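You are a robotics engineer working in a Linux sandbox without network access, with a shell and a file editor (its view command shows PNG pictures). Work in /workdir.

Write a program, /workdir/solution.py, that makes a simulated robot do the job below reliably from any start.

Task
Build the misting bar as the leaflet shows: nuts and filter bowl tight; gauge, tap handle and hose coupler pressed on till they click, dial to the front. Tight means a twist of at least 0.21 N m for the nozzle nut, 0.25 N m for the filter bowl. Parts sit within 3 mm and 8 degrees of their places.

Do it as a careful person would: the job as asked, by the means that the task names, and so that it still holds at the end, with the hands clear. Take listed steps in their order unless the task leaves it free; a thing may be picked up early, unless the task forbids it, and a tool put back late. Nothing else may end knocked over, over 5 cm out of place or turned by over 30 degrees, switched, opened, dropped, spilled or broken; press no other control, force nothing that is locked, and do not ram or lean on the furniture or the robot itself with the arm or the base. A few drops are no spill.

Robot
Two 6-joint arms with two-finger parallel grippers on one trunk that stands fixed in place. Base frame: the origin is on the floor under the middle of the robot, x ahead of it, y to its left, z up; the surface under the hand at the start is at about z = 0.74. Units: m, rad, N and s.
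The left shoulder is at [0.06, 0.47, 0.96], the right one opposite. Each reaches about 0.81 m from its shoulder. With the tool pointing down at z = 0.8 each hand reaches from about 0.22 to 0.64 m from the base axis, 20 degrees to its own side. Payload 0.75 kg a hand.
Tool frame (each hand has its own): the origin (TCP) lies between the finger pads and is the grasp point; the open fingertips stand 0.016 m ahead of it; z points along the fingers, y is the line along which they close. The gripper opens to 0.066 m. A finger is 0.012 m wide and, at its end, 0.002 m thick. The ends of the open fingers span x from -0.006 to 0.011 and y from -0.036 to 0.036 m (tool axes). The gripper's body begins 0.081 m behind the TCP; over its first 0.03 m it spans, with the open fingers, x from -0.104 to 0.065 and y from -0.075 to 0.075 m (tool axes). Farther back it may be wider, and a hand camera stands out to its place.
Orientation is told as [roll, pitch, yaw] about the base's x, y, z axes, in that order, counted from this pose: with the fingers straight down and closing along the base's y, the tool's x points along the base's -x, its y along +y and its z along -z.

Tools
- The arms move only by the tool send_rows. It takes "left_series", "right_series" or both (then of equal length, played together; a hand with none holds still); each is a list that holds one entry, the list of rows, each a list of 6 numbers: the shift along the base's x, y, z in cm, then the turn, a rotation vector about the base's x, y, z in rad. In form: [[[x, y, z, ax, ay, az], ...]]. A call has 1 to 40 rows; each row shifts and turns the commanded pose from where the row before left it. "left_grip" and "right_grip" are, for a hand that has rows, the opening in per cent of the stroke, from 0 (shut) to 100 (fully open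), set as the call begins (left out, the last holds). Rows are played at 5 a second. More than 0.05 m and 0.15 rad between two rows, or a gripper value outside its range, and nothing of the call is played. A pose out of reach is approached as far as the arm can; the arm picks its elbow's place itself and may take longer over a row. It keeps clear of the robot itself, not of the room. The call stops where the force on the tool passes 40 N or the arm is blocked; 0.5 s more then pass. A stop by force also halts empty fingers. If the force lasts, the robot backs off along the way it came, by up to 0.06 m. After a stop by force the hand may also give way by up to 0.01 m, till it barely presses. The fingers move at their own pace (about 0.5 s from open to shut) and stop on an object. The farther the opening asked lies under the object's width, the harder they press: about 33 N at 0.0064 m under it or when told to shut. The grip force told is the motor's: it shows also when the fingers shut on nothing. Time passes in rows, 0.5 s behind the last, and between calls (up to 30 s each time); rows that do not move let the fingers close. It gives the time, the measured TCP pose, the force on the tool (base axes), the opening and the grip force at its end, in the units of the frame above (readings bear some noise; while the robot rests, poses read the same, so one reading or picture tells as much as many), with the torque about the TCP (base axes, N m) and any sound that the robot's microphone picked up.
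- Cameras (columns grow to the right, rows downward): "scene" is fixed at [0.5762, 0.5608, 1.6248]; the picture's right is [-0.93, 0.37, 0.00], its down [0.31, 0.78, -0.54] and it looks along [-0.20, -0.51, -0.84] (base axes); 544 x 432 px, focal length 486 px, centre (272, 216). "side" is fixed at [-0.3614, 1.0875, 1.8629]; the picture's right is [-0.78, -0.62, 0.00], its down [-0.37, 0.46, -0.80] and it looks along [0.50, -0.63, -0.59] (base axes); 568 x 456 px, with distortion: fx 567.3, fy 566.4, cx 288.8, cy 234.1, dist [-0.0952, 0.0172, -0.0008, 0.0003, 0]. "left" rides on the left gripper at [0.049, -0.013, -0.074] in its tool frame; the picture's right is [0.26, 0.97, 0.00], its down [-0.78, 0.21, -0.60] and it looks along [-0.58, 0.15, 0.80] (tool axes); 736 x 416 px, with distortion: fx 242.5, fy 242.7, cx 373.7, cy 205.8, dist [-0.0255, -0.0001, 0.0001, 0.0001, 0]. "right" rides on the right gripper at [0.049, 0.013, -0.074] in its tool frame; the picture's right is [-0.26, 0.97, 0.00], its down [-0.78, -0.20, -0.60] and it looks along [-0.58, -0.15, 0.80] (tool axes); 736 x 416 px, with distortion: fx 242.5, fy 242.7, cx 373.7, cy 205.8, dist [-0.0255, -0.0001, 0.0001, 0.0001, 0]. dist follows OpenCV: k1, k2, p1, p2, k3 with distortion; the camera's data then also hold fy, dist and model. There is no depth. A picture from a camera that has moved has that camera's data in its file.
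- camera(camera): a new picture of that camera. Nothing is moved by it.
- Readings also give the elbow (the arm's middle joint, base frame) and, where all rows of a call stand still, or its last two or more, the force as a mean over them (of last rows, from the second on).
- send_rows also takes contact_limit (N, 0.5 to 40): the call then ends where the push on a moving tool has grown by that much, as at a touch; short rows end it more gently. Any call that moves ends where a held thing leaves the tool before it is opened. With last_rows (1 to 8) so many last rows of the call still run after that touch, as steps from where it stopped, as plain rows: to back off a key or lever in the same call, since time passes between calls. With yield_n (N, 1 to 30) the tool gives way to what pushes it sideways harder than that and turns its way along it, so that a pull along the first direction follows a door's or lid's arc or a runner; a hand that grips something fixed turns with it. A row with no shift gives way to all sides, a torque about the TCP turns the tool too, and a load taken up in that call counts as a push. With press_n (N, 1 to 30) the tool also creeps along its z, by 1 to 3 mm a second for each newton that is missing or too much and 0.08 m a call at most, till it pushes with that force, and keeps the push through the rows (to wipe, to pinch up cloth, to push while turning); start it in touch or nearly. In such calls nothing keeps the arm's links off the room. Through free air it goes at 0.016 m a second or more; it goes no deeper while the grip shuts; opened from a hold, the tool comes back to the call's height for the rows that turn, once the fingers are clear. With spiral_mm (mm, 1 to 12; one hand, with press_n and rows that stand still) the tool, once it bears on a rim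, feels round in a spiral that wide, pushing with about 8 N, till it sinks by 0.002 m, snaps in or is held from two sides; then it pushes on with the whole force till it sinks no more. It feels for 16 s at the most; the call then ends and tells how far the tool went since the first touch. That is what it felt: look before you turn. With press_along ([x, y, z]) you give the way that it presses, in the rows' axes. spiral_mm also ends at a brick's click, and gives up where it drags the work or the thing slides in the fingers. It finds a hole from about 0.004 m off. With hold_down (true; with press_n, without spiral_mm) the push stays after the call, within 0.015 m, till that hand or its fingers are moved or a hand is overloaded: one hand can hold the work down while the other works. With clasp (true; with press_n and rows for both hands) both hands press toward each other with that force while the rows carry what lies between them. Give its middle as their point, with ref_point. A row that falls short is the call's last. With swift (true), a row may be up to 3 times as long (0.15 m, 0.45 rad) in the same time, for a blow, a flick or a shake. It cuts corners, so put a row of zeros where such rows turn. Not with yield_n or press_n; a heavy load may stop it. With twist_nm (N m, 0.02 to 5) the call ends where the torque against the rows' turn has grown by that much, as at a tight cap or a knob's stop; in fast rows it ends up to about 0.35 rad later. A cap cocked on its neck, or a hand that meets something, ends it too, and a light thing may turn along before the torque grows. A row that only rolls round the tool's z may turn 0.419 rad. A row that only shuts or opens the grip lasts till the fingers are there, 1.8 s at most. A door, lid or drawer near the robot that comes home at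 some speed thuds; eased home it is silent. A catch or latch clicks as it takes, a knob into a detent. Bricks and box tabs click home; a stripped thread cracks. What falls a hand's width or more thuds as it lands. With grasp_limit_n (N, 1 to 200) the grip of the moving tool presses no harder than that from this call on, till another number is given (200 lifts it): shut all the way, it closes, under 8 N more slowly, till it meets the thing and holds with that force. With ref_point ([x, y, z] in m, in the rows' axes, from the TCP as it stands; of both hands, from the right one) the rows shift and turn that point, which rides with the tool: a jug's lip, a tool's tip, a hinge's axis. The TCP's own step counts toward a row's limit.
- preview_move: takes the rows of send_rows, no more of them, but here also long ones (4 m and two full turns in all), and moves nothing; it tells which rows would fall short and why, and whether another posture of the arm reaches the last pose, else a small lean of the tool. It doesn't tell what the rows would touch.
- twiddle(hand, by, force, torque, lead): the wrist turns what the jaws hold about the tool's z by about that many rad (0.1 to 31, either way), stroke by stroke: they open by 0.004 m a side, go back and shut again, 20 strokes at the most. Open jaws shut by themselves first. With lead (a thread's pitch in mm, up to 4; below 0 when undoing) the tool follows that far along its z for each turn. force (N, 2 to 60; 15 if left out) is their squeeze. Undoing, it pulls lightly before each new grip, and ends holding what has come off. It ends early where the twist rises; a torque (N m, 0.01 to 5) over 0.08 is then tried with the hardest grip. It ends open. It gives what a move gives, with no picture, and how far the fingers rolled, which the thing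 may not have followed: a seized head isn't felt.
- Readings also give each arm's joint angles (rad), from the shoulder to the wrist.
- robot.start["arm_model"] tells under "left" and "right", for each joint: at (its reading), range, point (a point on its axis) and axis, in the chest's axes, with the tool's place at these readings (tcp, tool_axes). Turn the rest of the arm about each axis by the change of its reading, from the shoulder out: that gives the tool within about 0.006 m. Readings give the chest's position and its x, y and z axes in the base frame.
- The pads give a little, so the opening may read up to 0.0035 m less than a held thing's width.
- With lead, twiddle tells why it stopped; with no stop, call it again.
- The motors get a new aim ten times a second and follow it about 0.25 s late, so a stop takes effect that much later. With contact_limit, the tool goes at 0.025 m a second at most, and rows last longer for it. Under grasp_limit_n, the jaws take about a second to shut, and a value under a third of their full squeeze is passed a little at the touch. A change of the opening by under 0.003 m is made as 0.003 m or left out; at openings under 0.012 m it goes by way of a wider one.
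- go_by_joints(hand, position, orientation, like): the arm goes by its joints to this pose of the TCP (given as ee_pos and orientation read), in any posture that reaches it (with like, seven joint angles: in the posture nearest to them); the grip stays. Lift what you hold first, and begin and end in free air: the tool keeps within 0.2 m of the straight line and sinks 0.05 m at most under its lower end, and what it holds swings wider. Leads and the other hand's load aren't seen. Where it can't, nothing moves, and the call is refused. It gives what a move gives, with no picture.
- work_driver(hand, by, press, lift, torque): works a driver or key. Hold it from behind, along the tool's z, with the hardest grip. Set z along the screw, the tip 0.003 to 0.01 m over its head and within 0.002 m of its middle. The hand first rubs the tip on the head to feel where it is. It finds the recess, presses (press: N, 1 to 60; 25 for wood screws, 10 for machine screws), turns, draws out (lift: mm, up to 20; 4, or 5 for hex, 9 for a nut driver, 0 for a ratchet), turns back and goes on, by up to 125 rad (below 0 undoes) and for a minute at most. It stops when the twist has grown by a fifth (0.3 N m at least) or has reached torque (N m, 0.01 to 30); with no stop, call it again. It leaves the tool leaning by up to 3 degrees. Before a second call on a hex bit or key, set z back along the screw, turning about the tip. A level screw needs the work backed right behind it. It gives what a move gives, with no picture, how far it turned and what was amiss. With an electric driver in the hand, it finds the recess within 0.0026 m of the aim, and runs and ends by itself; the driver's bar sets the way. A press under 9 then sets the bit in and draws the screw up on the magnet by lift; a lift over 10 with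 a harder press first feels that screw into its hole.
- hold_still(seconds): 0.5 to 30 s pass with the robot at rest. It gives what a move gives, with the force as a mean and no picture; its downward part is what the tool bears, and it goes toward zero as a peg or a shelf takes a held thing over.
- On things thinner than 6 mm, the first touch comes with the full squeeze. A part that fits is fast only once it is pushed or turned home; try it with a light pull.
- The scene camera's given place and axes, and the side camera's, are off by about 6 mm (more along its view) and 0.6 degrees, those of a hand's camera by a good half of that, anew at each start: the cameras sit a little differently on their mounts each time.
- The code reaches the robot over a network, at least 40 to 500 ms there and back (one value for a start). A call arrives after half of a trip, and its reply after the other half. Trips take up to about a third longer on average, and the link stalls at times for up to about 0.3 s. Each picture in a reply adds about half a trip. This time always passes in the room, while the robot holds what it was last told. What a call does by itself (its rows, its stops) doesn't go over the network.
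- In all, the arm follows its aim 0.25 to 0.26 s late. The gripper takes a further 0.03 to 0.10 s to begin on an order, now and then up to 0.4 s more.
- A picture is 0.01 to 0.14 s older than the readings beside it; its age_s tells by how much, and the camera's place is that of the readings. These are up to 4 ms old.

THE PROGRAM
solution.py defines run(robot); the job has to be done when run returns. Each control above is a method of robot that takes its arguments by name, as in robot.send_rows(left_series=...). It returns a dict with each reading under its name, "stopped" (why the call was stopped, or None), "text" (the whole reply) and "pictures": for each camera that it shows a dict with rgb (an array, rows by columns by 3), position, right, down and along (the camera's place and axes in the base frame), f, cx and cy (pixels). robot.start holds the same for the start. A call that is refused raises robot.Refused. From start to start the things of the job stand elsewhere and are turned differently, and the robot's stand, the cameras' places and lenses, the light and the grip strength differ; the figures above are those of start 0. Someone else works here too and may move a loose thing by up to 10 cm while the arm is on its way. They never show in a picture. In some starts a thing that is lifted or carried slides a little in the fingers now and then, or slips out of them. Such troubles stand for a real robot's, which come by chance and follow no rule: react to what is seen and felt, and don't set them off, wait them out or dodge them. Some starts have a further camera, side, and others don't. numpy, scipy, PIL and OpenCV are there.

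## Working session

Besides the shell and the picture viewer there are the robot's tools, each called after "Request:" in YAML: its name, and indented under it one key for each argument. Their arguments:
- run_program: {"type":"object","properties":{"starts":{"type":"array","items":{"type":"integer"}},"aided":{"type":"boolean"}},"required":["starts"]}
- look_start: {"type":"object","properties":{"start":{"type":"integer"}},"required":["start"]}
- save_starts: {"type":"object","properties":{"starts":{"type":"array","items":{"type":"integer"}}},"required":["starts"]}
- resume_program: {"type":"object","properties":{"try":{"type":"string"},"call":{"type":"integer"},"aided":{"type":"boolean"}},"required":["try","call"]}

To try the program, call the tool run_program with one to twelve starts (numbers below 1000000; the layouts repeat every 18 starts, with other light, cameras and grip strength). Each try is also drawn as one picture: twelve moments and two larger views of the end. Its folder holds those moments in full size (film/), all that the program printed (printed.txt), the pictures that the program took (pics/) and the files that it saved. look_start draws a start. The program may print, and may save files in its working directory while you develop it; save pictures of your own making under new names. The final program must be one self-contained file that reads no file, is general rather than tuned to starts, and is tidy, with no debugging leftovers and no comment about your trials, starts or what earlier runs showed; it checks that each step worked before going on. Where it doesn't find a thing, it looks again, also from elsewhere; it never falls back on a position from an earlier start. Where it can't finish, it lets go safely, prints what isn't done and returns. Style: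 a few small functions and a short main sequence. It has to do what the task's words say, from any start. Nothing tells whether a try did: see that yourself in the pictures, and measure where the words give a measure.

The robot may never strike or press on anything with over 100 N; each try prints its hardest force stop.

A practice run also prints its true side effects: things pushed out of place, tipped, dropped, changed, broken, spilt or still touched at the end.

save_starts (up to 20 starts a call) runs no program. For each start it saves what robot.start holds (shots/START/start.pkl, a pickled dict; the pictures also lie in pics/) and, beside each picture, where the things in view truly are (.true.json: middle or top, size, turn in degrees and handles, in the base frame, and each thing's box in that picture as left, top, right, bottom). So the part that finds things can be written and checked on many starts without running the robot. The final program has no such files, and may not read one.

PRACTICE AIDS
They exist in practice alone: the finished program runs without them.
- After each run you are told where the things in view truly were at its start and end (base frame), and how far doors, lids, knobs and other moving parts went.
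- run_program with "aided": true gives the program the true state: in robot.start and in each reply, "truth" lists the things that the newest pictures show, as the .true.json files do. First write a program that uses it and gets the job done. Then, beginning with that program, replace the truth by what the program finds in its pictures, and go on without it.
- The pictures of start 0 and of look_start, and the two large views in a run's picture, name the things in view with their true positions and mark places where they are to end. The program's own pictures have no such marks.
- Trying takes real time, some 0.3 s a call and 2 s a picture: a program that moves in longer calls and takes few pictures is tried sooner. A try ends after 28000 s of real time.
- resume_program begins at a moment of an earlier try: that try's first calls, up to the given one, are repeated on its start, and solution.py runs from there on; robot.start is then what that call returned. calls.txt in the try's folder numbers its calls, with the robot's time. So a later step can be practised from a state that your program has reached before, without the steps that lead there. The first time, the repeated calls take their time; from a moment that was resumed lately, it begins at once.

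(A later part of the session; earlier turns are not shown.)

```bash
cd /workdir; sed -n 620,1200p solution.py
```

```text
            view.C = shifted(nominal, d)
        motion, _, share, _ = align(views, lambda v, m: finger_edges(v, m, opening), view.C[:3, 3],
                                    spread(8 * MM, 0.007), (26, 16, 10, 5, 3, 3))
        fits.append((share, inv(motion) @ view.C))
    return max(fits, key=lambda fit: fit[0])[1]


def find_bench(view, shape):
    """A rough camera pose, by matching the mat's pattern seen from above with the bench's."""
    def grid(xs, ys):
        return np.stack(np.broadcast_arrays(xs[:, None], ys[None], 0.), -1)

    cell = 8 * MM
    xs, ys = np.arange(-34, 23) * cell, np.arange(-62, 63) * cell
    model = grid(xs, ys)
    who = shape.cast(UP * 50, unit(model.reshape(-1, 3) - UP * 50))[0].reshape(model.shape[:2])
    pattern = np.where(who == 1, 1, np.where(who == 0, -1, -2)).astype(np.float32)
    seen = np.where(is_mat(view.rgb), 1, -1).astype(np.float32) * view.free
    ground, eye, ranked = grid(np.arange(-54, 43) * cell, np.arange(-92, 93) * cell), view.C[:3, 3], []
    for roll in np.radians([-7, -3.5, 0, 3.5, 7]):
        for pitch in np.radians([-7, -3.5, 0, 3.5, 7]):
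            for yaw in np.radians(np.arange(-18, 19, 3)):
                C = twist(np.array([0, 0, 0, roll, pitch, yaw]), eye) @ view.C
                above = view.sample(seen, view.pixels(ground, C))
                match = cv2.matchTemplate(above, pattern, cv2.TM_CCORR)
                i, k = np.unravel_index(match.argmax(), match.shape)
                cover = np.abs(above[i:i + len(xs), k:k + len(ys)] * pattern).sum()
                ranked.append((2.5 * match[i, k] - 1.5 * cover, shifted(C, model[0, 0] - ground[i, k])))
    return [C for _, C in sorted(ranked, key=lambda entry: -entry[0])[:6]]


# ---------------------------------------------------------------- an arm: calibration and motion

BENCH_GUESS = pose(p=(0.495, -0.03, 0.748))
ERROR_SD = np.r_[.02, .02, .02, .05, .05, .07, .08, .1, .005, .012, .012, .12, [.5 * MM] * 3, [.003] * 3]
LOOK_NOISE = np.linalg.inv(spread(0.35 * MM, 0.0015))


def screws(points, axes, at):
    """The twists at a point that turns about these axes give."""
    return np.c_[np.cross(axes, at - points), axes].T


class Calibration:
    """Joint offsets, the bench's place and the tool's offset, fitted to where the camera saw itself."""

    def __init__(self, hand):
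        self.hand, self.mount = hand, MOUNT[hand]
        self.x, self.covariance, self.sightings = np.zeros(18), np.diag(ERROR_SD ** 2), []

    def frames(self):
        return twist(self.x[6:12], np.zeros(3)) @ inv(BENCH_GUESS), twist(self.x[12:], np.zeros(3))

    def true(self, read):
        """The tool's true pose on the bench for a pose as the robot reads it."""
        base, tool = self.frames()
        return base @ forward(self.hand, inverse(self.hand, read) + self.x[:6])[0] @ tool

    def joints(self, M):
        """The joint readings at which the tool truly has the pose M."""
        base, tool = self.frames()
        return inverse(self.hand, inv(base) @ M @ inv(tool)) - self.x[:6]

    def read(self, M):
        return forward(self.hand, self.joints(M))[0]

    def camera(self, read):
        """The camera's pose and its derivatives by the calibration's numbers."""
        base, tool = self.frames()
        M, points, axes = forward(self.hand, inverse(self.hand, read) + self.x[:6])
        M = base @ M @ tool
        C, still = M @ self.mount, np.zeros((3, 3))
        return C, np.c_[screws(apply(base, points), axes @ base[:3, :3].T, C[:3, 3]),
                        np.r_[np.eye(3), still], screws(self.x[6:9], np.eye(3), C[:3, 3]),
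                        np.r_[M[:3, :3], still], screws(M[:3, 3], M[:3, :3].T, C[:3, 3])]

    def learn(self, read, C, information):
        self.sightings.append((read, C, np.linalg.inv(np.linalg.inv(information + np.eye(6)) + LOOK_NOISE)))
        for _ in range(5 if len(self.sightings) < 6 else 1):
            H, g = np.diag(ERROR_SD ** -2), -self.x / ERROR_SD ** 2
            for read, C, W in self.sightings:
                expected, A = self.camera(read)
                r = offset(C, expected)
                W = W / (1 + r @ W @ r / 40 * (len(self.sightings) >= 6))
                H, g = H + A.T @ W @ A, g + A.T @ W @ r
            self.covariance = np.linalg.inv(H)
            self.x = self.x + self.covariance @ g

    def place(self, view, read, shape, others=None):
        """Sets the view's camera pose from the bench in its picture and learns from it; tells whether it could."""
        def fitted(start, prior, spans, least):
            view.C = start
            motion, information, share, met = align(
                [view], lambda v, m: v.edges(shape.at(m), others and others.at(m)), start[:3, 3], prior, spans)
            return share * (met > least), inv(motion) @ start, information

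        expected, A = self.camera(read)
        doubt = 2 * A @ self.covariance @ A.T + 2 * LOOK_NOISE
        blur = np.sqrt(np.trace(doubt[:3, :3]) / 0.2 ** 2 + np.trace(doubt[3:, 3:])) * view.lens['f']
        spans, least = ((20, 14, 9, 5, 3, 3), 150) if blur > 5 else ((5, 3, 3), 40)
        fits = [fitted(expected, np.linalg.inv(doubt), spans, least)]
        if blur > 10 and fits[0][0] < 0.65:
            fits += [fitted(start, spread(0.02, 0.06), spans, least) for start in find_bench(view, shape)]
        share, C, information = max(fits, key=lambda fit: fit[0])
        view.C = C if share > 0.5 else expected
        if share > 0.5:
            self.learn(read, C, information)
        return share > 0.5


# ---------------------------------------------------------------- finding parts

def misfit(seen, due, darkest=0.55):
    """From 0 to 1, how unlike the colour due a colour is, whatever the light on it."""
    light, light_due = seen.mean(-1), due.mean(-1)
    hue, hue_due = seen - light[..., None], due - light_due[..., None]
    k = np.clip((hue * hue_due).sum(-1) / ((hue_due ** 2).sum(-1) + 1), 0.85 * darkest, 1.6)[..., None]
    off_hue = norm(hue - k * hue_due) / (4 + 0.07 * light + 0.18 * norm(k * hue_due))
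    off_light = (light - np.clip(light, darkest * light_due, 1.3 * light_due + 12)) / (8 + 0.08 * light)
    return 1 - np.exp(-off_hue ** 2 - off_light ** 2)


class Patch:
    """A square of a view round a point, to compare with shapes drawn there."""
    SIZE = 45

    def __init__(self, view, centre, radius, scene):
        self.eye = view.C[:3, 3]
        across = unit(np.cross(centre - self.eye, view.C[:3, 0]))
        self.axes = np.array([across, unit(np.cross(centre - self.eye, across))])
        self.cell = radius / (self.SIZE // 2)
        X = centre + (np.indices((self.SIZE, self.SIZE))[::-1].reshape(2, -1).T * self.cell - radius) @ self.axes
        self.rays, self.seen = unit(X - self.eye), view.sample(view.rgb, view.pixels(X))
        self.free = view.shows(view.pixels(X))
        who, self.far, N = scene.cast(self.eye, self.rays)
        self.plain, self.gains = np.where(who >= 0, misfit(self.seen, shade(scene, who, N), 0.5), 0.8), {}

    def compare(self, shape):
        """How much better the shape explains the pixels, how many it explains, and how many it covers."""
        who, far, N = shape.cast(self.eye, self.rays)
        front = (far < self.far) & self.free
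        wrong = misfit(self.seen[front], shade(shape, who[front], N[front]))
        return np.array([(self.plain[front] - wrong).sum(), (1 - wrong).sum(), front.sum()])

    def light(self, shape):
        """How bright the shape shows, as a share of its brightness in the open."""
        who, far, N = shape.cast(self.eye, self.rays)
        front = (far < self.far) & self.free
        seen, due = self.seen[front], shade(shape, who[front], N[front])
        alike = misfit(seen, due, 0.25) < 0.5
        if alike.sum() <= 0.3 * len(alike):
            return 1
        return np.clip(np.median(seen[alike].sum(1) / due[alike].sum(1)), 0.3, 1)

    def slide(self, shape, shifts):
        """Roughly how much better the shape explains the pixels at each of these shifts."""
        who, far, _ = shape.cast(self.eye, self.rays)
        total, square = 0, (self.SIZE, self.SIZE)
        for rgb in set(map(tuple, shape.rgb)):
            if rgb not in self.gains:
                gain = (self.plain - misfit(self.seen, np.array(rgb), 0.45)) * self.free
                self.gains[rgb] = gain.reshape(square).astype(np.float32)
            stencil = ((far < self.far) & (shape.rgb == rgb).all(1)[who]).reshape(square).astype(np.float32)
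            total = total + cv2.filter2D(self.gains[rgb], -1, stencil, borderType=cv2.BORDER_CONSTANT)
        return View.sample(total, shifts @ self.axes.T / self.cell + self.SIZE // 2)


def blobs(view, kind, scene):
    """Points on the table under the patches of a kind's colour that the scene does not explain."""
    rgb, eye = view.rgb[::2, ::2], view.C[:3, 3]
    mask = (misfit(rgb, np.array(kind.colour, np.float32), 0.4) < 0.5) & (view.free[::2, ::2] > 0)
    rays = view.rays(np.argwhere(mask)[:, ::-1] * 2.)
    X = eye + rays * (kind.key_height - eye[2]) / np.minimum(rays[:, 2:], -0.01)
    keep = (norm(X - eye) < 0.42) & on_table(X)
    who, _, N = scene.cast(eye, rays[keep])
    keep[keep] = (who >= 0) & (misfit(rgb[mask][keep], shade(scene, who, N), 0.5) > 0.6)
    mask[mask] = keep
    mask = cv2.morphologyEx(mask.astype(np.uint8), cv2.MORPH_OPEN, np.ones((2, 2), np.uint8))
    _, _, stats, middles = cv2.connectedComponentsWithStats(mask)
    rays = view.rays(middles[1:] * 2 - 1)
    far = (kind.key_height - eye[2]) / np.minimum(rays[:, 2], -0.01)
    area = stats[1:, 4] * (2 * far / view.lens['f']) ** 2
    return [(a, point) for a, point in zip(area, eye + rays * far[:, None]) if a > 25 * MM ** 2]


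def refine(kind, M, views, scene, prior, spans=(6, 4, 3, 3, 2), light=1):
    """The part's pose fitted to its edges in the views, and the share of them that was met."""
    shape = kind.shape.lit(light)
    motion, _, share, _ = align(views, lambda v, m: v.edges(shape.at(m @ M), scene, 0.012),
                                apply(M, kind.middle), prior, spans)
    return motion @ M, share


def nearby(scene, point, reach=0.07):
    """The solids that may show round a point."""
    near = norm(scene.pose[:, :3, 3] - point) < scene.radius + reach
    return Shape([scene.solids[j] for j in np.flatnonzero(near)])


def on_table(X):
    return (np.abs(X[..., 0] + 0.04) < 0.21) & (np.abs(X[..., 1]) < 0.59)


def ground(X):
    """The height of the mat or the table under points."""
    return np.where((np.abs(X[..., 0] + 0.05) < 0.17) & (np.abs(X[..., 1]) < 0.44), 0, TABLE_Z * MM)


def seeing(views, point, most=4):
    """The nearest views that show a point."""
    near = [v for v in views if v.shows(v.pixels(point)) and norm(v.C[:3, 3] - point) < 0.45]
    return sorted(near, key=lambda v: norm(v.C[:3, 3] - point))[:most]


def resting_poses(kind, point, patches, scene):
    """For each way in which a part can rest, the few poses near a point that suit the patches' colours best."""
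    steps = np.linspace(-0.7, 0.7, 21) * kind.extent
    eye = point * [1, 1, 0] + 5 * UP
    floor = point * [1, 1, 0] + np.stack(np.meshgrid(steps, steps, [0]), -1).reshape(-1, 3)
    top = eye[2] - scene.cast(eye, unit(floor - eye))[1]
    floor[:, 2] = np.where(np.abs(top) < 0.025, top, ground(floor))
    places = np.r_[floor, np.minimum(floor, [1, 1, 3.5 * MM])]
    guesses = []
    for R, height in kind.rests:
        centre = np.r_[point[:2], height]
        shape = kind.shape.at(pose(R, centre - R @ kind.middle))
        gains = sum(patch.slide(shape, places + UP * height - centre) for patch in patches)
        guesses.append((gains.max(), pose(R, places[gains.argmax()] + UP * height - R @ kind.middle)))
    chosen = []
    for _, M in sorted(guesses, key=lambda guess: -guess[0]):
        alike = [other for other in chosen if abs(M[2, 2] - other[2, 2]) + abs(M[2, 0] - other[2, 0]) < 0.01]
        if len(alike) < 3 and all(kind.turn_between(M, other) > 0.5 for other in alike):
            chosen.append(M)
    return chosen


def recognise(kind, point, views, scene):
    """The poses near a point in which the views show a part of this kind, each as (merit, kind, pose)."""
    scene, views, found = nearby(scene, point), seeing(views, point), []
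    patches = [Patch(v, point, 1.7 * kind.extent, scene) for v in views]

    def colours(M):
        gain, good, covered = sum(patch.compare(kind.shape.at(M)) for patch in patches)
        return gain / len(patches) * (patches[0].cell / MM) ** 2, good / (covered + 5)

    for M in resting_poses(kind, point, patches, scene) if views else []:
        if colours(M)[1] > 0.4:
            tilt = 0.005 if abs(M[2, 2]) > 0.99 else 0.15
            M, share = refine(kind, M, views, scene, spread(3 * MM, [tilt, tilt, 0.2]))
            gain, match = colours(M)
            if share > 0.42 and match > 0.55 and gain > 80 and on_table(M[:3, 3]):
                found.append((gain * share, kind, M))
    return found


def detect(kind, views, scene):
    """The parts of a kind that the views may show on the table, each as (merit, kind, pose)."""
    found, tried = [], []
    for _, point in sorted((blob for v in views for blob in blobs(v, kind, scene)), key=lambda blob: -blob[0]):
        if all(norm((point - other)[:2]) > 0.6 * kind.extent for other in tried):
            here = recognise(kind, point, views, scene)
            found += here
            tried += [point] + [apply(M, kind.middle) for _, _, M in here]
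    return found


# ---------------------------------------------------------------- moving an arm

REACH = 0.596
PLAY, PLAY_BY_LOAD = np.array([2.2, 2.2, 6.5, 2.3, 2.8, 1.8]) * 1e-3, np.array([0, 0.028, 0, 0, 0, 0])
SAG = np.array([0, 0.044, 0.025, 0.03, 0.03, 0])
STIFFNESS = np.array([350., 480., 300., 150., 150., 8.])
CRUISE = 0.17
TRUNK_FRONT, TRUNK_TOP = 0.165, 1.0


class Setback(Exception):
    """A move or a check did not come off; the step is begun again."""


def reading(reply, hand):
    roll, pitch, yaw = reply[hand + '_orientation']
    return pose(rz(yaw) @ ry(pitch) @ rx(roll) @ DOWN, reply[hand + '_ee_pos'])


def give(hand, q):
    """How far each joint sags from its aim, and how far it trails it through friction."""
    M, points, axes = forward(hand, q)
    masses = np.array([points[2], points[3], points[3] + 0.1 * M[:3, 2]])
    shares = np.array([[0, 0, 0], [.25, .25, .5], [0, .35, .65], [0, 0, 1], [0, 0, 1], [0, 0, 0]])
    load = (np.cross(shares @ masses - points, -UP) * axes).sum(1)
    return SAG * load, PLAY + PLAY_BY_LOAD * np.abs(load)


def bearing(hand, q):
    """How far each joint's aim must lead for the fingertips to push straight down with one newton."""
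    M, points, axes = forward(hand, q)
    return -np.cross(axes, apply(M, PINCH) - points)[:, 2] / STIFFNESS


def between(A, B, step, turn):
    """Evenly spaced poses after A up to B."""
    d = offset(B, A)
    n = int(max(norm(d[:3]) / step, norm(d[3:]) / turn)) + 1
    return [twist(d * k / n, A[:3, 3]) @ A for k in range(1, n + 1)]


class Arm:
    """One arm with its gripper and camera. Poses given to it are true poses on the bench."""

    def __init__(self, robot, hand):
        self.robot, self.hand, self.calibration = robot, hand, Calibration(hand)
        self.clicked, self.parked, self.taken_at = False, False, None
        self.note(robot.start)
        self.start_afresh()
        self.aim = pose(DOWN, self.aim[:3, 3])

    def note(self, reply):
        self.reply, self.read = reply, reading(reply, self.hand)
        self.width = reply[self.hand + '_grip_width']
        self.force = np.array(reply.get(self.hand + '_mean force', reply[self.hand + '_contact_force']))
        self.torque = np.array(reply[self.hand + '_ft_torque'])
        self.clicked |= any(sound in str(reply.get('heard')) for sound in ('snap', 'click'))

    def start_afresh(self):
        """Takes the commanded pose to be the one that holds the hand where it is."""
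        self.due, self.doubt = inverse(self.hand, self.read), 3.
        self.aim = forward(self.hand, self.due - give(self.hand, self.due)[0])[0]

    @property
    def pose(self):
        return self.calibration.true(self.read)

    def wrist(self, M):
        """The wrist's place from the shoulder, in the bench's axes."""
        return M[:3, 3] - HAND * M[:3, 2] - apply(self.calibration.frames()[0], shoulder(self.hand))

    def strain(self, M):
        """How awkward a tool pose is for the arm; infinite where it cannot take it."""
        q, reach = self.calibration.joints(M), norm(self.wrist(M))
        room = np.minimum(q - JOINT_LOW, JOINT_HIGH - q).min()
        if reach > REACH or room < 0:
            return np.inf
        body = apply(inv(self.calibration.frames()[0]) @ M, PALM)
        if ((body[:, 0] < TRUNK_FRONT) & (body[:, 2] < TRUNK_TOP)).any():
            return np.inf
        return (max(reach - 0.56, 0) / 0.03) ** 2 + (max(0.3 - room, 0) / 0.2) ** 2 + 0.3 * q[3] ** 2 + 0.05 * q[5] ** 2

    def within_reach(self, M):
        """The pose, drawn level toward the shoulder as far as needed."""
        w = self.wrist(M)
        most = np.sqrt(max(REACH ** 2 - w[2] ** 2, 0.01))
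        return shifted(M, np.r_[w[:2] * min(most / norm(w[:2]) - 1, 0), 0])

    def rows_to(self, target, last, push):
        """Rows to a pose as the robot reads it, allowing for the joints' sag and friction."""
        start, rows = forward(self.hand, self.due)[0], []
        way = [start] + between(start, target, 0.035, 0.125)
        if last and norm(offset(way[-1], way[-2])[:3]) > 12 * MM:
            way[-1:-1] = [twist(offset(way[-1], way[-2]) * t, way[-2][:3, 3]) @ way[-2] for t in (0.55, 0.85)]
        for M in way[1:]:
            q = inverse(self.hand, M)
            (sag, play), lead = give(self.hand, q), push * bearing(self.hand, q)
            self.due, trail = q, np.clip((q - self.due + 0.4 * lead) / (0.15 * play), -1, 1)
            aim = forward(self.hand, q - sag + trail * play + lead)[0]
            for step in between(self.aim, aim, 0.049, 0.148):
                d = offset(step, self.aim).round(4)
                self.aim = twist(d, self.aim[:3, 3]) @ self.aim
                rows.append([float(v) for v in np.r_[(d[:3] * 100).round(2), d[3:]]])
        return rows

    def trim(self):
        """Makes later aims allow for what the hand has just missed its pose by."""
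        self.doubt = 3 if 'out of reach' in self.reply['text'] else self.doubt + 0.08
        gain = self.doubt / (self.doubt + 1)
        self.doubt *= 1 - gain
        self.aim = twist(gain * offset(self.read, forward(self.hand, self.due)[0]), self.aim[:3, 3]) @ self.aim

    def attempt(self, *poses, opening=None, rest=0, push=0, **options):
        """Goes through the poses, pushing down with so many newtons; tells whether it was not stopped."""
        self.due, self.parked = inverse(self.hand, self.read), False
        rows = joined(self.rows_to(self.calibration.read(M), M is poses[-1], push) for M in poses) + [[0.] * 6] * rest
        if opening is not None:
            options[self.hand + '_grip'] = float(np.clip(opening / STROKE * 100, 0, 100))
        for first in range(0, len(rows), 40):
            self.note(self.robot.send_rows(**{self.hand + '_series': [rows[first:first + 40]]}, **options))
            if self.reply['stopped'] or 'now the measured one' in self.reply['text']:
                self.start_afresh()
                return False
        if poses and not push and self.force[2] < 4:
            self.trim()
        return True

    def move(self, *poses, **options):
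        if not self.attempt(*poses, **options):
            raise Setback(f"the {self.hand} arm was stopped: {self.reply['stopped']}")

    def error(self, M, point=PINCH):
        now = self.pose
        return np.r_[apply(M, point) - apply(now, point), rotvec(M[:3, :3] @ now[:3, :3].T)]

    def settle(self, M, within=1.2 * MM, tries=4):
        """Goes to a pose in free air, again and again till the hand is there."""
        for _ in range(tries):
            self.move(M)
            d = self.error(M)
            if (norm(d[:3] * [1, 1, 0.4]) < within and norm(d[3:]) < 0.02) or self.force[2] > 9:
                break
        if norm(d[:3] * [1, 1, 0.6]) > 6 * MM:
            raise Setback(f'the {self.hand} hand does not get to its place')

    def sink(self, M, depth, step=3 * MM):
        """Goes down from a pose in steps till the hand meets something; returns the way that is left."""
        lowest = apply(M, PINCH)[2] - depth
        for down in np.r_[np.linspace(0, depth, int(depth / step) + 2)[1:], depth + MM, depth + 2 * MM]:
            self.move(shifted(M, -UP * down), rest=2)
            lag = -self.error(shifted(M, -UP * down))[2]
            if self.force[2] > 7 or lag > 6 * MM or (self.force[2] > 4 and lag > 1.5 * MM):
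                break
            if apply(self.pose, PINCH)[2] < lowest + 0.9 * MM:
                break
        return apply(self.pose, PINCH)[2] - lowest

    def rise(self, height):
        self.move(self.within_reach(shifted(self.pose, UP * height)), rest=1)

    def travel(self, M, **options):
        """Goes up, across and down to a pose."""
        ends = [self.within_reach(shifted(P, UP * max(CRUISE - P[2, 3], 0))) for P in (self.pose, M)]
        q0, q1 = (self.calibration.joints(P) for P in ends)
        n = int(max(norm(ends[1][:3, 3] - ends[0][:3, 3]) / 0.03, np.abs(q1 - q0).max() / 0.1)) + 2
        across = [self.within_reach(pose(self.calibration.true(forward(self.hand, q0 + t * (q1 - q0))[0])[:3, :3],
                                         (1 - t) * ends[0][:3, 3] + t * ends[1][:3, 3])) for t in np.linspace(0, 1, n)]
        self.move(*across, M, rest=1, **options)

    def park(self):
        if not self.parked:
            self.travel(self.calibration.true(pose(DOWN, [0.31, 0.55 * SIDE[self.hand], 1.03])), opening=STROKE)
            self.parked = True

    def grip(self, opening):
        self.move(opening=opening, rest=2)

    def picture(self):
        return self.robot.camera(camera=self.hand)['pictures'][self.hand]

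    def view(self, picture, read, opening):
        """A picture of the hand's camera as a view from where the calibration puts it."""
        view = View(picture, self.calibration.camera(read)[0])
        view.hide_fingers(self.calibration.mount, opening)
        return view

    def viewpoint(self, point, heading, tilt):
        """The tool pose that has a point in clear view, from a heading and with a forward tilt."""
        R = rz(heading * SIDE[self.hand]) @ ry(-tilt) @ DOWN
        sight = unit(np.array([-0.24, 0.08 * SIDE[self.hand], 0.96]))
        return self.within_reach(pose(R, point - R @ (sight * 0.27 + self.calibration.mount[:3, 3])))


# ---------------------------------------------------------------- choosing grasps

def clearance(M, opening, obstacles):
    """How far the hand keeps from the obstacles; its bulk counts as nearer than the fingertips."""
    tips = np.concatenate(both_fingers(FINGER_TIP, opening))
    bulk = np.concatenate(both_fingers(FINGER_ROOT, opening) + [PALM])
    return min(obstacles.distance(apply(M, tips), 6 * MM), obstacles.distance(apply(M, bulk), 12 * MM) - 6 * MM)


def hand_cost(arm, M, opening, obstacles, way, width=None, limit=np.inf):
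    """The cost of the hand's coming to a pose from `way` off it and closing to a width; past a limit only in part."""
    cost = arm.strain(M) + 1.5 * angle(M[:3, 2], -UP) ** 2
    if cost < limit:
        cost += 0.5 * arm.strain(shifted(M, way))
    if cost < limit:
        stages = [(shifted(M, t * way), opening) for t in (0, 0.5, 1)] + [(M, width)] * (width is not None)
        room = min(clearance(*stage, obstacles) for stage in stages)
        cost += ((6 * MM - room) / (3.5 * MM)) ** 2 if room > 0.3 * MM else np.inf
    return cost


def best_spin(arm, kind, M, grasp, obstacles, taking):
    """The cost of taking a part from a pose, or of putting it there, and that pose in its best spin."""
    best = np.inf, M
    for spun in M @ kind.spins:
        P = spun @ grasp.G
        if P[2, 2] < -0.4 and abs(P[2, 1]) < 0.3:
            P, way = (P, -0.04 * P[:3, 2]) if taking else (shifted(P, UP * 3 * MM), 0.04 * UP)
            cost = hand_cost(arm, P, grasp.opening, obstacles, way, grasp.width, best[0]) + 20 * P[2, 1] ** 2
            best = (cost, spun) if cost < best[0] else best
    return best


def usable(arms, kind, M, obstacles, taking, among=None):
    """For each arm and grasp that will do at a pose of the part, the cost and the pose in its best spin."""
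    pairs = among if among is not None else [(arm, grasp) for arm in arms for grasp in kind.grasps]
    costs = {(arm, grasp): best_spin(arm, kind, M, grasp, obstacles, taking) for arm, grasp in pairs}
    return {pair: entry for pair, entry in costs.items() if entry[0] < np.inf}


def cheapest(takes, puts):
    """The cheapest (cost, arm, grasp, pose from, pose to) that both ends allow."""
    return min([(takes[pair][0] + puts[pair][0] + pair[1].price, *pair, takes[pair][1], puts[pair][1])
                for pair in takes if pair in puts], key=lambda move: move[0], default=(np.inf,))


def resting_places(kind, obstacles):
    """Poses in which a part may be set down: on free spots of the mat's front, or in its holder."""
    things, places = Shape(obstacles.solids[2:]), []
    for middle in 0.15, 0, -0.15:
        spots = [np.array([x, middle + y, 0]) for x in (-0.16, -0.11) for y in (0, -0.04, 0.04)]
        room, spot = max(((things.distance(spot[None], 0.075), spot) for spot in spots), key=lambda entry: entry[0])
        if room > kind.extent + 0.02:
            places += [pose(R, spot + UP * height - R @ kind.middle) for R, height in kind.stands]
    return places + kind.holders


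def with_detours(arms, kind, puts, obstacles):
    """The puts, and those onto resting places from which one of them leads on, at the cost of the whole way."""
    better = dict(puts)
    for M in resting_places(kind, obstacles):
        onward = cheapest(usable(arms, kind, settled(kind, M), obstacles, True, puts), puts)[0] + 2
        for pair, (cost, spun) in usable(arms, kind, M, obstacles, False).items() if onward < 15 else ():
            if cost + onward < better.get(pair, (np.inf,))[0]:
                better[pair] = cost + onward, spun
    return better


def handiest(arms, poses, opening, obstacles):
    """The arm and the pose, of (price, pose) pairs, in which a hand best comes down on something."""
    options = [(price + hand_cost(arm, P, opening, obstacles, 0.03 * UP) + 0.3 * arm.parked, arm, P)
               for arm in arms for price, P in poses]
    cost, arm, P = min(options, key=lambda option: option[0])
    if cost == np.inf:
        raise Setback('no hand gets at the part')
    return arm, P


def pushes(arms, part, obstacles):
    """The ways to push a part over the ground, each as (price of where it gets, fingertips' start, their way)."""
    things, hull = Shape(obstacles.solids[2:]), apply(part.pose, part.kind.hull)
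    least, point = min(things.distance(hull), 0) - MM, np.r_[part.middle[:2], hull[:, 2].min() + 9 * MM]
    for heading in np.arange(16) * np.pi / 8:
        way, length = rz(heading)[:, 0], 0
        while length < 0.045 and things.distance(hull + (length + 8 * MM) * way) > least:
            length += 4 * MM
        takes = usable(arms, part.kind, shifted(part.pose, length * way), obstacles, True)
        price = min([cost for cost, _ in takes.values()] + [30]) - 200 * length
        for gap in (7 * MM, 13 * MM) if length else ():
            yield price, point - way * (((point - hull) @ way).max() + gap), way * (gap + length)


def best_push(arms, part, obstacles):
    """The arm, its first pose and its way for pushing a part to where a grasp gets at it."""
    around, best = obstacles + part.kind.shape.at(part.pose), (np.inf,)
    for price, start, way in pushes(arms, part, obstacles):
        for arm, lean, yaw in product(arms, both_ways(LEANS[:4]), np.arange(12) * np.pi / 6):
            P = pinching(start, lean, yaw)
            cost = price + hand_cost(arm, P, 0, around, 0.03 * UP, limit=best[0] - price)
            if cost < best[0]:
                best = min(best, (cost + hand_cost(arm, P, 0, obstacles, way), arm, P, way), key=lambda push: push[0])
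    if best[0] == np.inf:
        raise Setback(f'the {part.kind.name} cannot be reached')
    return best[1:]


def strokes(arms, centre, opening, obstacles):
    """The arm, lean and range of yaws that turn a thing about its upright axis in the longest strokes."""
    options, yaws = [], np.arange(-2 * np.pi, 2 * np.pi, np.pi / 30)
    for arm in arms:
        for lean in both_ways(LEANS[:7]):
            poses = [pinching(centre, lean, yaw) for yaw in yaws[:60]]
            fit = [hand_cost(arm, P, opening, obstacles, 0.02 * UP) - 1.5 * lean ** 2 < 3 for P in poses] * 2
            joints, first = [arm.calibration.joints(P) for P in poses] * 2, 0
            for k in range(len(yaws)):
                if not fit[k] or not fit[k - 1] or np.abs(joints[k] - joints[k - 1]).max() > 0.6:
                    first = k
                elif yaws[k] - yaws[first] < 4.9:
                    options.append((np.log(yaws[k] - yaws[first] + 0.01) - 1.2 * abs(lean) - 0.2 * arm.parked,
                                    arm, lean, yaws[k], yaws[first]))
    if not options:
        raise Setback('no arm can turn the part')
```

```bash
cd /workdir; sed -n 1200,1785p solution.py
```

```text
        raise Setback('no arm can turn the part')
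    return max(options, key=lambda option: option[0])[1:]


# ---------------------------------------------------------------- what is known of the bench

class Part:
    def __init__(self, kind, M):
        self.kind, self.pose, self.fitted = kind, kind.levelled(M), False

    @property
    def middle(self):
        return apply(self.pose, self.kind.middle)

    def covers(self, points):
        return norm(points.mean(0) - self.middle) < 0.012 or self.kind.shape.at(self.pose).distance(points) < 0


def grounded(kind, M):
    """The pose let down, or raised, onto the open mat or table if it is nearly on it."""
    X = apply(M, kind.hull)
    gap = (X[:, 2] - ground(X)).min()
    bare = FIXTURES.cast(apply(M, kind.middle) + UP, -UP[None])[0][0] < 2
    return shifted(M, -UP * gap * (bare and abs(gap) < 4 * MM))


def settled(kind, M):
    """The pose into which a part falls when it is let go on its foot's edge."""
    return grounded(kind, pose(rot(np.cross(M[:3, 2], UP)) @ M[:3, :3], M[:3, 3])) if M[2, 2] > 0.9 else M


class Bench:
    """The two arms, the manifold's pose and the parts that have been found."""

    def __init__(self, robot):
        self.arms = [Arm(robot, hand) for hand in SIDE]
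        self.bar, self.bands, self.parts, self.in_doubt = np.eye(4), [WHITE] * 4, [], None

    def manifold(self, motion=np.eye(4)):
        return manifold(self.bands).at(motion @ self.bar)

    def things(self, but=None):
        shapes = [part.kind.shape.at(part.pose) for part in self.parts if part is not but]
        return Shape(joined(shape.solids for shape in shapes)) if shapes else None

    def scene(self, but=None):
        return FIXTURES + self.manifold() + self.things(but)

    def loose(self, kind):
        return [part for part in self.parts if part.kind is kind and not part.fitted]

    def use(self, arm):
        """Gets the other arm out of this one's way."""
        for other in self.arms:
            if other is not arm:
                other.park()

    def slide(self, motion):
        """Moves the manifold, which is loose on the mat, with all that is on it."""
        self.bar = motion @ self.bar
        for part in self.parts:
            part.pose = motion @ part.pose if part.fitted else part.pose

    def match(self, view, centre, start):
        """A slide of the manifold, fitted to a view from a start, and the share and number of its edges then met."""
        self.slide(start)
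        others = FIXTURES + self.things()
        motion, _, share, met = align([view], lambda v, m: v.edges(self.manifold(m), others), apply(start, centre),
                                      SLIDING, (16, 10, 6, 4, 3, 3))
        self.slide(inv(start))
        return motion @ start, share, met

    def track(self, view, centre):
        """Slides the manifold to where a view shows it; tells whether the view agrees with it then."""
        motion, share, met = self.match(view, centre, np.eye(4))
        if share < 0.35 and met > 130 * share:
            starts = rough_slides(view, view.edges(self.manifold(), FIXTURES + self.things()), centre)
            motion, share, met = max([(motion, share, met)] + [self.match(view, centre, start) for start in starts],
                                     key=lambda fit: fit[1] * fit[2])
        if share > 0.45 and met > 60:
            self.slide(motion)
        return share > 0.3 or met <= 130 * share

    def look(self, arm):
        """A new view from a hand; the manifold's pose and the arm's calibration follow it."""
        view = arm.view(arm.picture(), arm.read, arm.width)
        centre = apply(self.bar, [0, np.clip(arm.pose[1, 3], -0.2, 0.2), 0.03])
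        found = self.track(view, centre)
        arm.calibration.place(view, arm.read, FIXTURES + self.manifold(), self.things())
        if not found and norm(arm.pose[:3, 3] - centre) < 0.1:
            raise Setback('the manifold is not where it was seen')
        return view

    def survey(self, arm):
        """Calibrates an arm and its camera on five views of its side of the bench."""
        side, shots = SIDE[arm.hand], []
        self.use(arm)
        for x, y, heading, tilt in ((-.05, .12, -.5, -.15), (-.12, .33, .6, -.1), (.03, .35, -.6, .1),
                                    (-.06, .42, -1.3, 0), (-.06, .3, 1.4, 0)):
            arm.travel(arm.viewpoint(np.array([x, y * side, 0]), heading, tilt), opening=STROKE)
            shots.append((arm.picture(), arm.read, arm.width))
            if not arm.calibration.sightings:
                arm.calibration.place(arm.view(*shots[-1]), arm.read, self.scene())
        arm.calibration = Calibration(arm.hand)
        arm.calibration.mount = find_mount([View(shot[0], None) for shot in shots], arm.width, MOUNT[arm.hand])
        views = {}
        for k, shot in 2 * list(enumerate(shots)):
            view = arm.view(*shot)
            if k not in views and arm.calibration.place(view, shot[1], self.scene()):
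                views[k] = view
        if len(views) < 3:
            raise Setback(f'the {arm.hand} camera does not make out the bench')
        return list(views.values())

    def read_band(self, y, views):
        """The colour of an outlet's band, which tells the nozzle that goes there."""
        def likeness(rgb):
            band = Shape(turned(rgb, (39.1, 27.8), (46.1, 27.8), at=(0, y, 0))).at(self.bar)
            return sum(Patch(v, centre, 0.02, self.scene()).compare(band)[1] for v in seeing(views, centre))

        centre = apply(self.bar, np.array([0, y, 42.6]) * MM)
        for _ in range(3):
            if max(map(likeness, NOZZLES)) > 30:
                return max(NOZZLES, key=likeness)
            views = self.inspect(centre)
        raise Setback("an outlet's band is not to be seen")

    def spot(self, kinds, views):
        """Takes the parts of these kinds that the views show, and that are not known yet, onto the list."""
        scene = self.scene()
        found = [entry for kind in kinds for entry in detect(kind, views, scene)]
        for merit, kind, M in sorted(found, key=lambda entry: -entry[0]):
            core = apply(M, (kind.hull + kind.middle) / 2)
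            if self.manifold().distance(core) > -2 * MM and not any(part.covers(core) for part in self.parts):
                self.parts.append(Part(kind, grounded(kind, M)))

    def inspect(self, place):
        """Two views of a place on the bench, from different sides."""
        arm, views = self.arms[int(place[1] < 0)], []
        self.use(arm)
        for heading in -0.7, 0.5:
            poses = [arm.viewpoint(place, heading, tilt) for tilt in (0.05, -0.2, 0.3)]
            arm.travel(next((M for M in poses if arm.strain(M) < np.inf), poses[0]), opening=STROKE)
            views.append(self.look(arm))
        return views

    def search(self, kind, near, count=1):
        """Looks all over the table, from a place outward, till so many loose parts of a kind are known."""
        places = [np.array([x, y, 0]) for y in (0.4, 0.14, -0.14, -0.4) for x in (-0.14, 0.06)]
        for place in sorted(places, key=lambda place: norm(place - near)):
            if len(self.loose(kind)) < count:
                self.spot([kind], self.inspect(place))

    def check(self, part, views, prior, spans=(8, 6, 4, 3, 2)):
        """Fits a part to the views; returns its pose, the share of its edges that shows if its colours do, and how
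        many pixels it explains."""
        kind, scene = part.kind, nearby(self.scene(part), part.middle)
        radius = 1.2 * kind.extent
        light = np.mean([Patch(v, part.middle, radius, scene).light(kind.shape.at(part.pose)) for v in views])
        M, share = refine(kind, part.pose, views, scene, prior, spans, light)
        shape = kind.shape.lit(light).at(M)
        gain, good, covered = sum(Patch(v, apply(M, kind.middle), radius, scene).compare(shape) for v in views)
        better, alike = gain / (covered + 5), good / (covered + 5)
        return M, share * (share > max(0.3 - better / 2, 0.12) and alike > 0.35 and better > -0.2), gain


# ---------------------------------------------------------------- handling parts

class Seat:
    """Where a part belongs on the manifold and what makes it fast. Heights are those of its foot (mm): where it
    can first touch, where it is let go, where it then rests and where it ends."""

    def __init__(self, kind, y, heights, fasten=None, play=1):
        self.kind, self.y, self.fasten, self.play = kind, y * MM, fasten, play
        self.part, self.blocked = None, False
        self.mouth, self.release, self.rest, self.home = np.array(heights) * MM

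    def at(self, bench, height):
        return bench.bar @ pose(p=(0, self.y, height))


def grip(arm, part, grasp):
    arm.grip(0)
    if not max(grasp.width - 5 * MM, 1.5 * MM) < arm.width < grasp.width + 7 * MM:
        raise Setback(f'the {part.kind.name} was missed')


def take(bench, arm, part, grasp):
    """Grips a part after two closer looks at it, and lifts it; returns the tool's pose on it."""
    kind, P = part.kind, part.pose @ grasp.G
    tilt = max(kind.wobble, 0.025)
    turns = [tilt, tilt, 0.15 if kind.symmetry or abs(part.pose[2, 2]) < 0.95 else 1e-3]
    bench.use(arm)
    arm.travel(shifted(P, -0.045 * P[:3, 2]), opening=grasp.opening)
    for back in 0.02, 0.008:
        M, shown, _ = bench.check(part, [bench.look(arm)], spread([3 * MM, 3 * MM, 0.5 * MM], turns))
        if not shown or norm(apply(M, kind.middle) - part.middle) > 8 * MM:
            raise Setback(f'the {kind.name} is not where it was seen')
        part.pose = grounded(kind, M)
        P = part.pose @ grasp.G
        arm.settle(shifted(P, -back * P[:3, 2]), tries=3)
    arm.move(P, rest=1)
    grip(arm, part, grasp)
    arm.taken_at, G = arm.pose, inv(part.pose) @ arm.pose
    arm.move(shifted(arm.pose, UP * 0.012), arm.within_reach(shifted(arm.pose, UP * 0.035)))
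    return G @ pose(p=(0, -apply(inv(grasp.G) @ G, PINCH)[1], 0))


def in_hand(bench, arm, part, G):
    """Looks at the held part, which may have slid or turned between the fingers; returns the tool's pose on it."""
    def fitted(prior, x=0, z=0, turn=0):
        part.pose = tool @ twist(np.array([x, 0, z, 0, turn, 0]), PINCH) @ inv(G)
        M, shown, gain = bench.check(part, [view], axes @ prior @ axes.T)
        slip = inv(tool) @ M @ G
        doubt = 15 * norm(apply(slip, PINCH) - PINCH) + 0.5 * norm(rotvec(slip[:3, :3])) + 0.07 * (prior is loose)
        return shown > 0, shown + gain / 400 - doubt, shown, M

    part.pose, wobble = arm.pose @ inv(G), part.kind.wobble
    view = bench.look(arm)
    tool = view.C @ inv(arm.calibration.mount)
    axes, loose = np.kron(np.eye(2), tool[:3, :3]), spread([3 * MM, 0.7 * MM, 3 * MM], [2 * wobble, 0.2, 2 * wobble])
    fits = [fitted(spread([1.5 * MM, 0.7 * MM, 1.5 * MM], wobble)), fitted(loose)]
    if max(fit[2] for fit in fits) < 0.35:
        shifts = 0, -5 * MM, 5 * MM
        fits += [fitted(loose, *start) for start in product(shifts, shifts, (0, -0.4, 0.4))]
    _, _, shown, part.pose = max(fits, key=lambda fit: fit[:2])
    if not shown:
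        raise Setback(f'the {part.kind.name} does not show in the hand as it was taken')
    return inv(part.pose) @ tool


def let_go(arm, part, G, opening):
    part.pose, arm.taken_at = arm.pose @ inv(G), None
    arm.grip(opening)
    arm.rise(max(0.03, part.middle[2] + part.kind.height / 2 - arm.pose[2, 3] + 0.025))


def respun(bench, arm, part, G, grasp, M):
    """The tool's pose on the held part, taken in the spin in which the arm can best put it at M."""
    held = Grasp(G, grasp.width / MM, (grasp.opening - grasp.width) / MM, 0)
    cost, spun = best_spin(arm, part.kind, M, held, bench.scene(part) + BEHIND, False)
    if cost == np.inf:
        raise Setback(f'the {part.kind.name} has turned in the hand')
    return inv(M) @ spun @ G


def lower(bench, arm, part, G, grasp, place, depth):
    """Lowers the held part to the pose place(), feeling for an opening so far above it, and lets it go."""
    def over(height):
        return shifted(place() @ G, UP * (depth + height))

    arm.travel(over(0.012))
    for attempt in range(12):
        arm.settle(over(0.008), tries=2)
        G, before = in_hand(bench, arm, part, G), G
        if arm.strain(over(-depth)) == np.inf or norm(offset(G, before)[3:]) > 0.2:
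            G = respun(bench, arm, part, G, grasp, place())
            arm.travel(over(0.012))
            continue
        top = shifted(over(3 * MM), rz(2.4 * attempt) @ [0.6 * MM * np.sqrt(max(attempt - 1, 0)), 0, 0])
        arm.settle(top, 0.7 * MM)
        left = arm.sink(top, depth + 3 * MM)
        if left < 3 * MM:
            return let_go(arm, part, G, grasp.opening)
        arm.move(top)
    raise Setback(f'the {part.kind.name} does not go in')


def set_down(bench, arm, part, G, grasp, M):
    """Stands or lays the held part on the mat or in its holder, to take it anew."""
    kind = part.kind
    in_holder = any(norm(M[:3, 3] - holder[:3, 3]) < MM for holder in kind.holders)
    lower(bench, arm, part, G, grasp, lambda: M, 12.5 * MM if in_holder else 2 * MM)
    part.pose = settled(kind, part.pose)
    seen, shown, _ = bench.check(part, [bench.look(arm)], spread([3 * MM, 3 * MM, 1 * MM], 0.04))
    if not shown or kind.turn_between(seen, settled(kind, M)) > 0.25:
        raise Setback(f'the {kind.name} did not stay as it was set down')
    part.pose = kind.levelled(grounded(kind, seen))


def sighted(bench, seat, part, views, play):
    """Looks for a part about its seat and moves it there if it shows; tells whether it sits within the play."""
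    kind, fits = part.kind, []
    prior = spread(np.array([0.7, 0.7, 4]) * MM * play, [0.04 * play, 0.04 * play, 0.15 if kind.symmetry else 1e-3])
    spun = min(kind.spins, key=lambda spin: norm(offset(bench.bar @ spin, part.pose)[3:]))
    last = part.pose
    for height in {seat.rest, seat.home}:
        part.pose = seat.at(bench, height) @ spun
        fits.append(bench.check(part, views, prior, (8 + 2 * play, 7, 4, 3, 2)))
    M, shown, _ = max(fits, key=lambda entry: entry[1])
    due = seat.at(bench, np.clip(M[2, 3], seat.home, seat.rest)) @ spun
    d = offset(M, due)
    centred = norm(d[:2]) < (1.8 + 0.7 * play) * MM
    sits = shown and centred and abs(d[2]) < 3 * MM * play and kind.turn_between(M, due) < 0.1 * play
    part.pose, part.fitted = M if shown else last, bool(sits)
    seat.part = part if sits else None
    return shown


def confirm(bench, seat, part, arm, play=1):
    """Makes sure that a part sits in its seat."""
    sighted(bench, seat, part, [bench.look(arm)], play)
    if not seat.part:
        raise Setback(f'the {part.kind.name} does not sit in its place')


def choose(bench, seat):
    """The loose part that is easiest to bring, and the first move on its cheapest way to the seat."""
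    kind, goal, options = seat.kind, seat.at(bench, seat.release), []
    for part in bench.loose(kind):
        obstacles = bench.scene(part) + BEHIND
        takes = usable(bench.arms, kind, part.pose, obstacles, True)
        options.append((part, obstacles, takes, usable(bench.arms, kind, goal, obstacles, False, takes)))
    part, obstacles, takes, puts = min(options, key=lambda option: (cheapest(*option[2:])[0], -len(option[2])))
    if takes and cheapest(takes, puts)[0] > 8:
        puts = with_detours(bench.arms, kind, usable(bench.arms, kind, goal, obstacles, False), obstacles)
    if takes and cheapest(takes, puts)[0] > 14:
        puts = with_detours(bench.arms, kind, puts, obstacles)
    return part, cheapest(takes, puts)


def shove(bench, part):
    """Pushes a part that no grasp gets at into the open, with the shut fingertips."""
    arm, P, way = best_push(bench.arms, part, bench.scene(part) + BEHIND)
    bench.use(arm)
    arm.travel(shifted(P, UP * 0.045), opening=0)
    bench.look(arm)
    arm.settle(shifted(P, UP * 0.028))
    arm.settle(P, tries=2)
    arm.move(*between(P, shifted(P, way), 5 * MM, 1), rest=1)
    arm.move(shifted(P, way / 2), shifted(P, UP * 0.03))
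    part.pose = shifted(part.pose, way / 2)


def bring(bench, seat):
    """Brings a part to its seat, or sets it down on the way; one that is still blocked at a second look is pushed."""
    bench.search(seat.kind, np.array([0, np.sign(seat.y), 0]))
    if not bench.loose(seat.kind):
        raise Setback(f'no {seat.kind.name} is to be seen')
    part, move = choose(bench, seat)
    bench.in_doubt = part
    if move[0] == np.inf:
        if seat.blocked:
            shove(bench, part)
        seat.blocked = True
        raise Setback(f'no grasp gets at the {part.kind.name}')
    cost, arm, grasp, part.pose, target = move
    spin = inv(seat.at(bench, seat.release)) @ target
    direct = norm(spin[:3, 3]) < MM
    grasp.price += 1
    G = take(bench, arm, part, grasp)
    for either in bench.arms:
        either.clicked = False
    if direct:
        lower(bench, arm, part, G, grasp, lambda: seat.at(bench, seat.release) @ spin, seat.mouth - seat.release)
        confirm(bench, seat, part, arm, seat.play)
    else:
        set_down(bench, arm, part, G, grasp, target)
    grasp.price -= 1


# ---------------------------------------------------------------- making parts fast

class Turning:
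    """The strokes in which a hand turns a part about its upright axis, from the yaw `first` down to `last`."""

    def __init__(self, bench, seat):
        self.bench, self.seat, self.grasp = bench, seat, seat.kind.grasps[0]
        self.foot, self.pull = np.clip(seat.part.pose[2, 3], seat.home, seat.rest), np.zeros(3)
        self.arm, self.lean, self.first, self.last = strokes(
            bench.arms, self.centre(), self.grasp.opening, bench.scene(seat.part) + BEHIND)

    def centre(self):
        return self.seat.at(self.bench, self.foot + apply(self.grasp.G, PINCH)[2])[:3, 3]

    def at(self, yaw):
        return pinching(self.centre(), self.lean, yaw)

    def arc(self, start, end, step=0.12, aside=0):
        yaws = np.linspace(start, end, int(abs(end - start) / step) + 2)[1:]
        return [shifted(self.at(yaw), aside * (self.first - yaw) / (self.first - self.last)) for yaw in yaws]

    def take_hold(self):
        self.bench.look(self.arm)
        self.arm.settle(self.at(self.first), tries=4)
        grip(self.arm, self.seat.part, self.grasp)
        self.arm.move(self.at(self.first), push=8)

    def run_down(self):
        """A whole stroke; tells whether it ended early as the twist rose."""
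        return not self.arm.attempt(*self.arc(self.first, self.last, aside=self.pull), push=8, twist_nm=0.14, rest=2)

    def tighten(self, enough):
        """Turns on in small steps till the twist reads enough or the fingers slip; returns the greatest twist."""
        peak = 0
        for M in self.arc(self.first, max(self.last, self.first - 1.1), 0.08):
            self.arm.move(M, push=8, rest=2)
            peak = max(peak, self.arm.torque[2])
            if peak > enough + 0.3 * abs(self.lean):
                break
        return peak

    def release(self):
        """Opens the hand and notes how far the part has sunk and the manifold been dragged; returns the yaw."""
        turn = (self.first - np.arctan2(-self.arm.pose[0, 1], self.arm.pose[1, 1]) + 0.3) % (2 * np.pi) - 0.3
        drag = -self.arm.error(self.at(self.first - turn))[:3] * [1, 1, 0]
        self.pull = np.clip(self.pull - 0.7 * drag, -8 * MM, 8 * MM)
        self.bench.slide(pose(p=0.7 * drag))
        self.foot = max(self.foot - turn / np.pi * MM, self.seat.home)
        self.seat.part.pose = self.seat.at(self.bench, self.foot)
        self.arm.grip(self.grasp.opening)
        return self.first - turn


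def screw(bench, seat, tight):
    """Turns a nut or the bowl home in strokes, and on to well over the twist that counts as tight."""
    part, turning, on_seat, is_tight = seat.part, Turning(bench, seat), False, False
    arm, first = turning.arm, turning.first
    bench.use(arm)
    arm.travel(shifted(turning.at(first), UP * 0.03), opening=turning.grasp.opening)
    arm.settle(shifted(turning.at(first), UP * 0.012), tries=2)
    for _ in range(int(26 / (first - turning.last)) + 3):
        turning.take_hold()
        is_tight = on_seat and turning.tighten(1.9 * tight) > tight + 0.06
        on_seat = not on_seat and turning.run_down()
        yaw = turning.release()
        if is_tight:
            break
        arm.move(turning.at(yaw), *turning.arc(yaw, first), rest=1)
    arm.rise(0.03)
    confirm(bench, seat, part, arm)
    if not is_tight or part.pose[2, 3] > seat.home + 2.5 * MM:
        raise Setback(f'the {part.kind.name} is not tight')


def tamp(bench, seat):
    """Centres a ring that hangs on the filter head and pushes it down, a fingertip on its high and its low side."""
    part = seat.part
    for _ in range(4):
        centre, slope = seat.at(bench, seat.home + 9 * MM)[:3, 3], part.pose[:2, 2]
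        if part.pose[2, 3] < seat.home + 4 * MM and norm(slope) < 0.1:
            return
        poses = [pinching(centre, lean, yaw) for lean in LEANS[:5] for yaw in np.arange(24) * np.pi / 12]
        prices = [20 * abs(P[1::-1, 1] * [1, -1] @ slope) for P in poses]
        arm, P = handiest(bench.arms, list(zip(prices, poses)), STROKE, BEHIND)
        above = shifted(P, UP * 0.017)
        bench.use(arm)
        arm.travel(shifted(P, UP * 0.028), opening=STROKE)
        arm.settle(shifted(P, -UP * 1.5 * MM), 0.7 * MM)
        arm.grip(51.5 * MM)
        arm.grip(58 * MM)
        arm.move(above)
        arm.grip(45 * MM)
        arm.settle(above, 0.7 * MM)
        arm.sink(above, 0.017)
        arm.move(P, push=10, rest=3)
        arm.move(shifted(P, UP * 0.015), shifted(P, UP * 0.045), rest=1)
        confirm(bench, seat, part, arm, seat.play)
    raise Setback('the ring is not down')


def press(bench, seat):
    """Pushes a part home with the shut fingertips till it clicks."""
    part, poses = seat.part, []
    if any(arm.clicked for arm in bench.arms):
        return
    for lean in both_ways(LEANS[:6]):
        corner = np.array([4.8 * np.clip(lean / 0.2, -1, 1), 0, 4]) * MM
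        for yaw in np.arange(12) * np.pi / 6:
            P = pinching(seat.at(bench, seat.rest + part.kind.height)[:3, 3], lean, yaw)
            poses.append((abs(lean), shifted(P, -P[:3, :3] @ corner)))
    arm, P = handiest(bench.arms, poses, 0, bench.scene(part) + BEHIND)
    bench.use(arm)
    arm.travel(shifted(P, UP * 0.02))
    arm.grip(0)
    arm.settle(shifted(P, UP * 6 * MM))
    arm.sink(shifted(P, UP * 6 * MM), 6 * MM)
    for push in range(10, 50, 5):
        if arm.clicked or arm.force[2] > 33 or not arm.attempt(P, push=push, rest=3):
            break
    arm.move(shifted(P, UP * 0.004), shifted(P, UP * 0.02))
    arm.grip(0.04)
    confirm(bench, seat, part, arm)
    if not arm.clicked:
        raise Setback(f'the {part.kind.name} has not clicked')


# ---------------------------------------------------------------- the job

def free_hand(arm):
    """Puts what the hand still holds back where it was taken, and lifts the hand clear."""
    arm.move(rest=3)
    if arm.taken_at is not None and arm.width > 1.5 * MM:
        arm.travel(shifted(arm.taken_at, UP * 0.035))
        arm.settle(shifted(arm.taken_at, UP * 0.02))
        arm.sink(shifted(arm.taken_at, UP * 0.02), 0.02)
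    arm.taken_at = None
    arm.grip(arm.width + 0.012 * (arm.width > 1.5 * MM))
    arm.rise(0.045)


def recover(bench, seat):
    """Frees the hands after a setback and looks for the part that it concerned: in its seat, else round about."""
    part, place = bench.in_doubt, bench.in_doubt.middle
    for arm in bench.arms:
        if arm.taken_at is not None:
            place = arm.pose[:3, 3] if arm.width < 1.5 * MM or arm.reply['stopped'] else arm.taken_at[:3, 3]
        if not arm.parked:
            free_hand(arm)
    views = bench.inspect(place * [1, 1, 0])
    near_seat = seeing(views, seat.at(bench, seat.rest)[:3, 3])
    if not (near_seat and sighted(bench, seat, part, near_seat, seat.play)):
        seat.part = None
        bench.parts.remove(part)
        bench.spot([part.kind], views)
    bench.in_doubt = seat.part


def fit(bench, seat):
    """Works on a part; tells whether it is then in its seat and fast."""
    if bench.in_doubt:
        recover(bench, seat)
    if not seat.part:
        bring(bench, seat)
    if seat.part and seat.fasten:
        seat.fasten(bench, seat)
    bench.in_doubt = None
    return seat.part is not None


def persist(action, tries):
    """Repeats an action through setbacks till it gives a result; None if it does not."""
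    for _ in range(tries):
        try:
            result = action()
            if result:
                return result
        except Setback as trouble:
            print(trouble)


def leaflet(bands):
    """The leaflet's steps in their order."""
    return ([Seat(STRAINER, y, (59.4, 42, 39.9, 39.9)) for y in OUTLET_Y]
            + [Seat(NOZZLES[band], y, (68.2, 62.6, 62.1, 62.1)) for y, band in zip(OUTLET_Y, bands)]
            + [Seat(NUT, y, (87.2, 55.5, 55.5, 50.8), partial(screw, tight=0.21)) for y in OUTLET_Y]
            + [Seat(RING, FILTER_Y, (64.5, 64.3, 56, 46), tamp, play=4),
               Seat(SCREEN, FILTER_Y, (59.2, 46.8, 46.3, 46.3)),
               Seat(BOWL, FILTER_Y, (99.5, 57.5, 57.5, 51.5), partial(screw, tight=0.25)),
               Seat(GAUGE, GAUGE_Y, (54.6, 44, 44, 42.1), press),
               Seat(HANDLE, TAP_Y, (57.1, 50.5, 50.5, 47.8), press),
               Seat(COUPLER, SPIGOT_Y, (62.4, 46, 46, 44.3), press)])


def prepare(bench):
    """Calibrates both arms, reads the bands and finds the loose parts; returns the steps."""
    views = bench.survey(bench.arms[1]) + bench.survey(bench.arms[0])
    bench.bands = [bench.read_band(y, views) for y in OUTLET_Y]
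    steps = leaflet(bench.bands)
    needed = Counter(seat.kind for seat in steps)
    for _ in range(2):
        bench.spot(needed, views)
    for kind, seat in {seat.kind: seat for seat in steps}.items():
        bench.search(kind, np.array([0, np.sign(seat.y), 0]), needed[kind])
    return steps


def finish(bench):
    """Gets both hands empty and clear."""
    for arm in bench.arms:
        if not arm.parked:
            free_hand(arm)
            arm.park()
    return True


def run(robot):
    bench = Bench(robot)
    steps = persist(partial(prepare, bench), 3)
    while steps and persist(partial(fit, bench, steps[0]), 14):
        steps.pop(0)
    persist(partial(finish, bench), 3)
    if steps == []:
        print('The misting bar is built.')
    else:
        print('Not done: ' + (', '.join(seat.kind.name for seat in steps) if steps else 'the whole job'))
```

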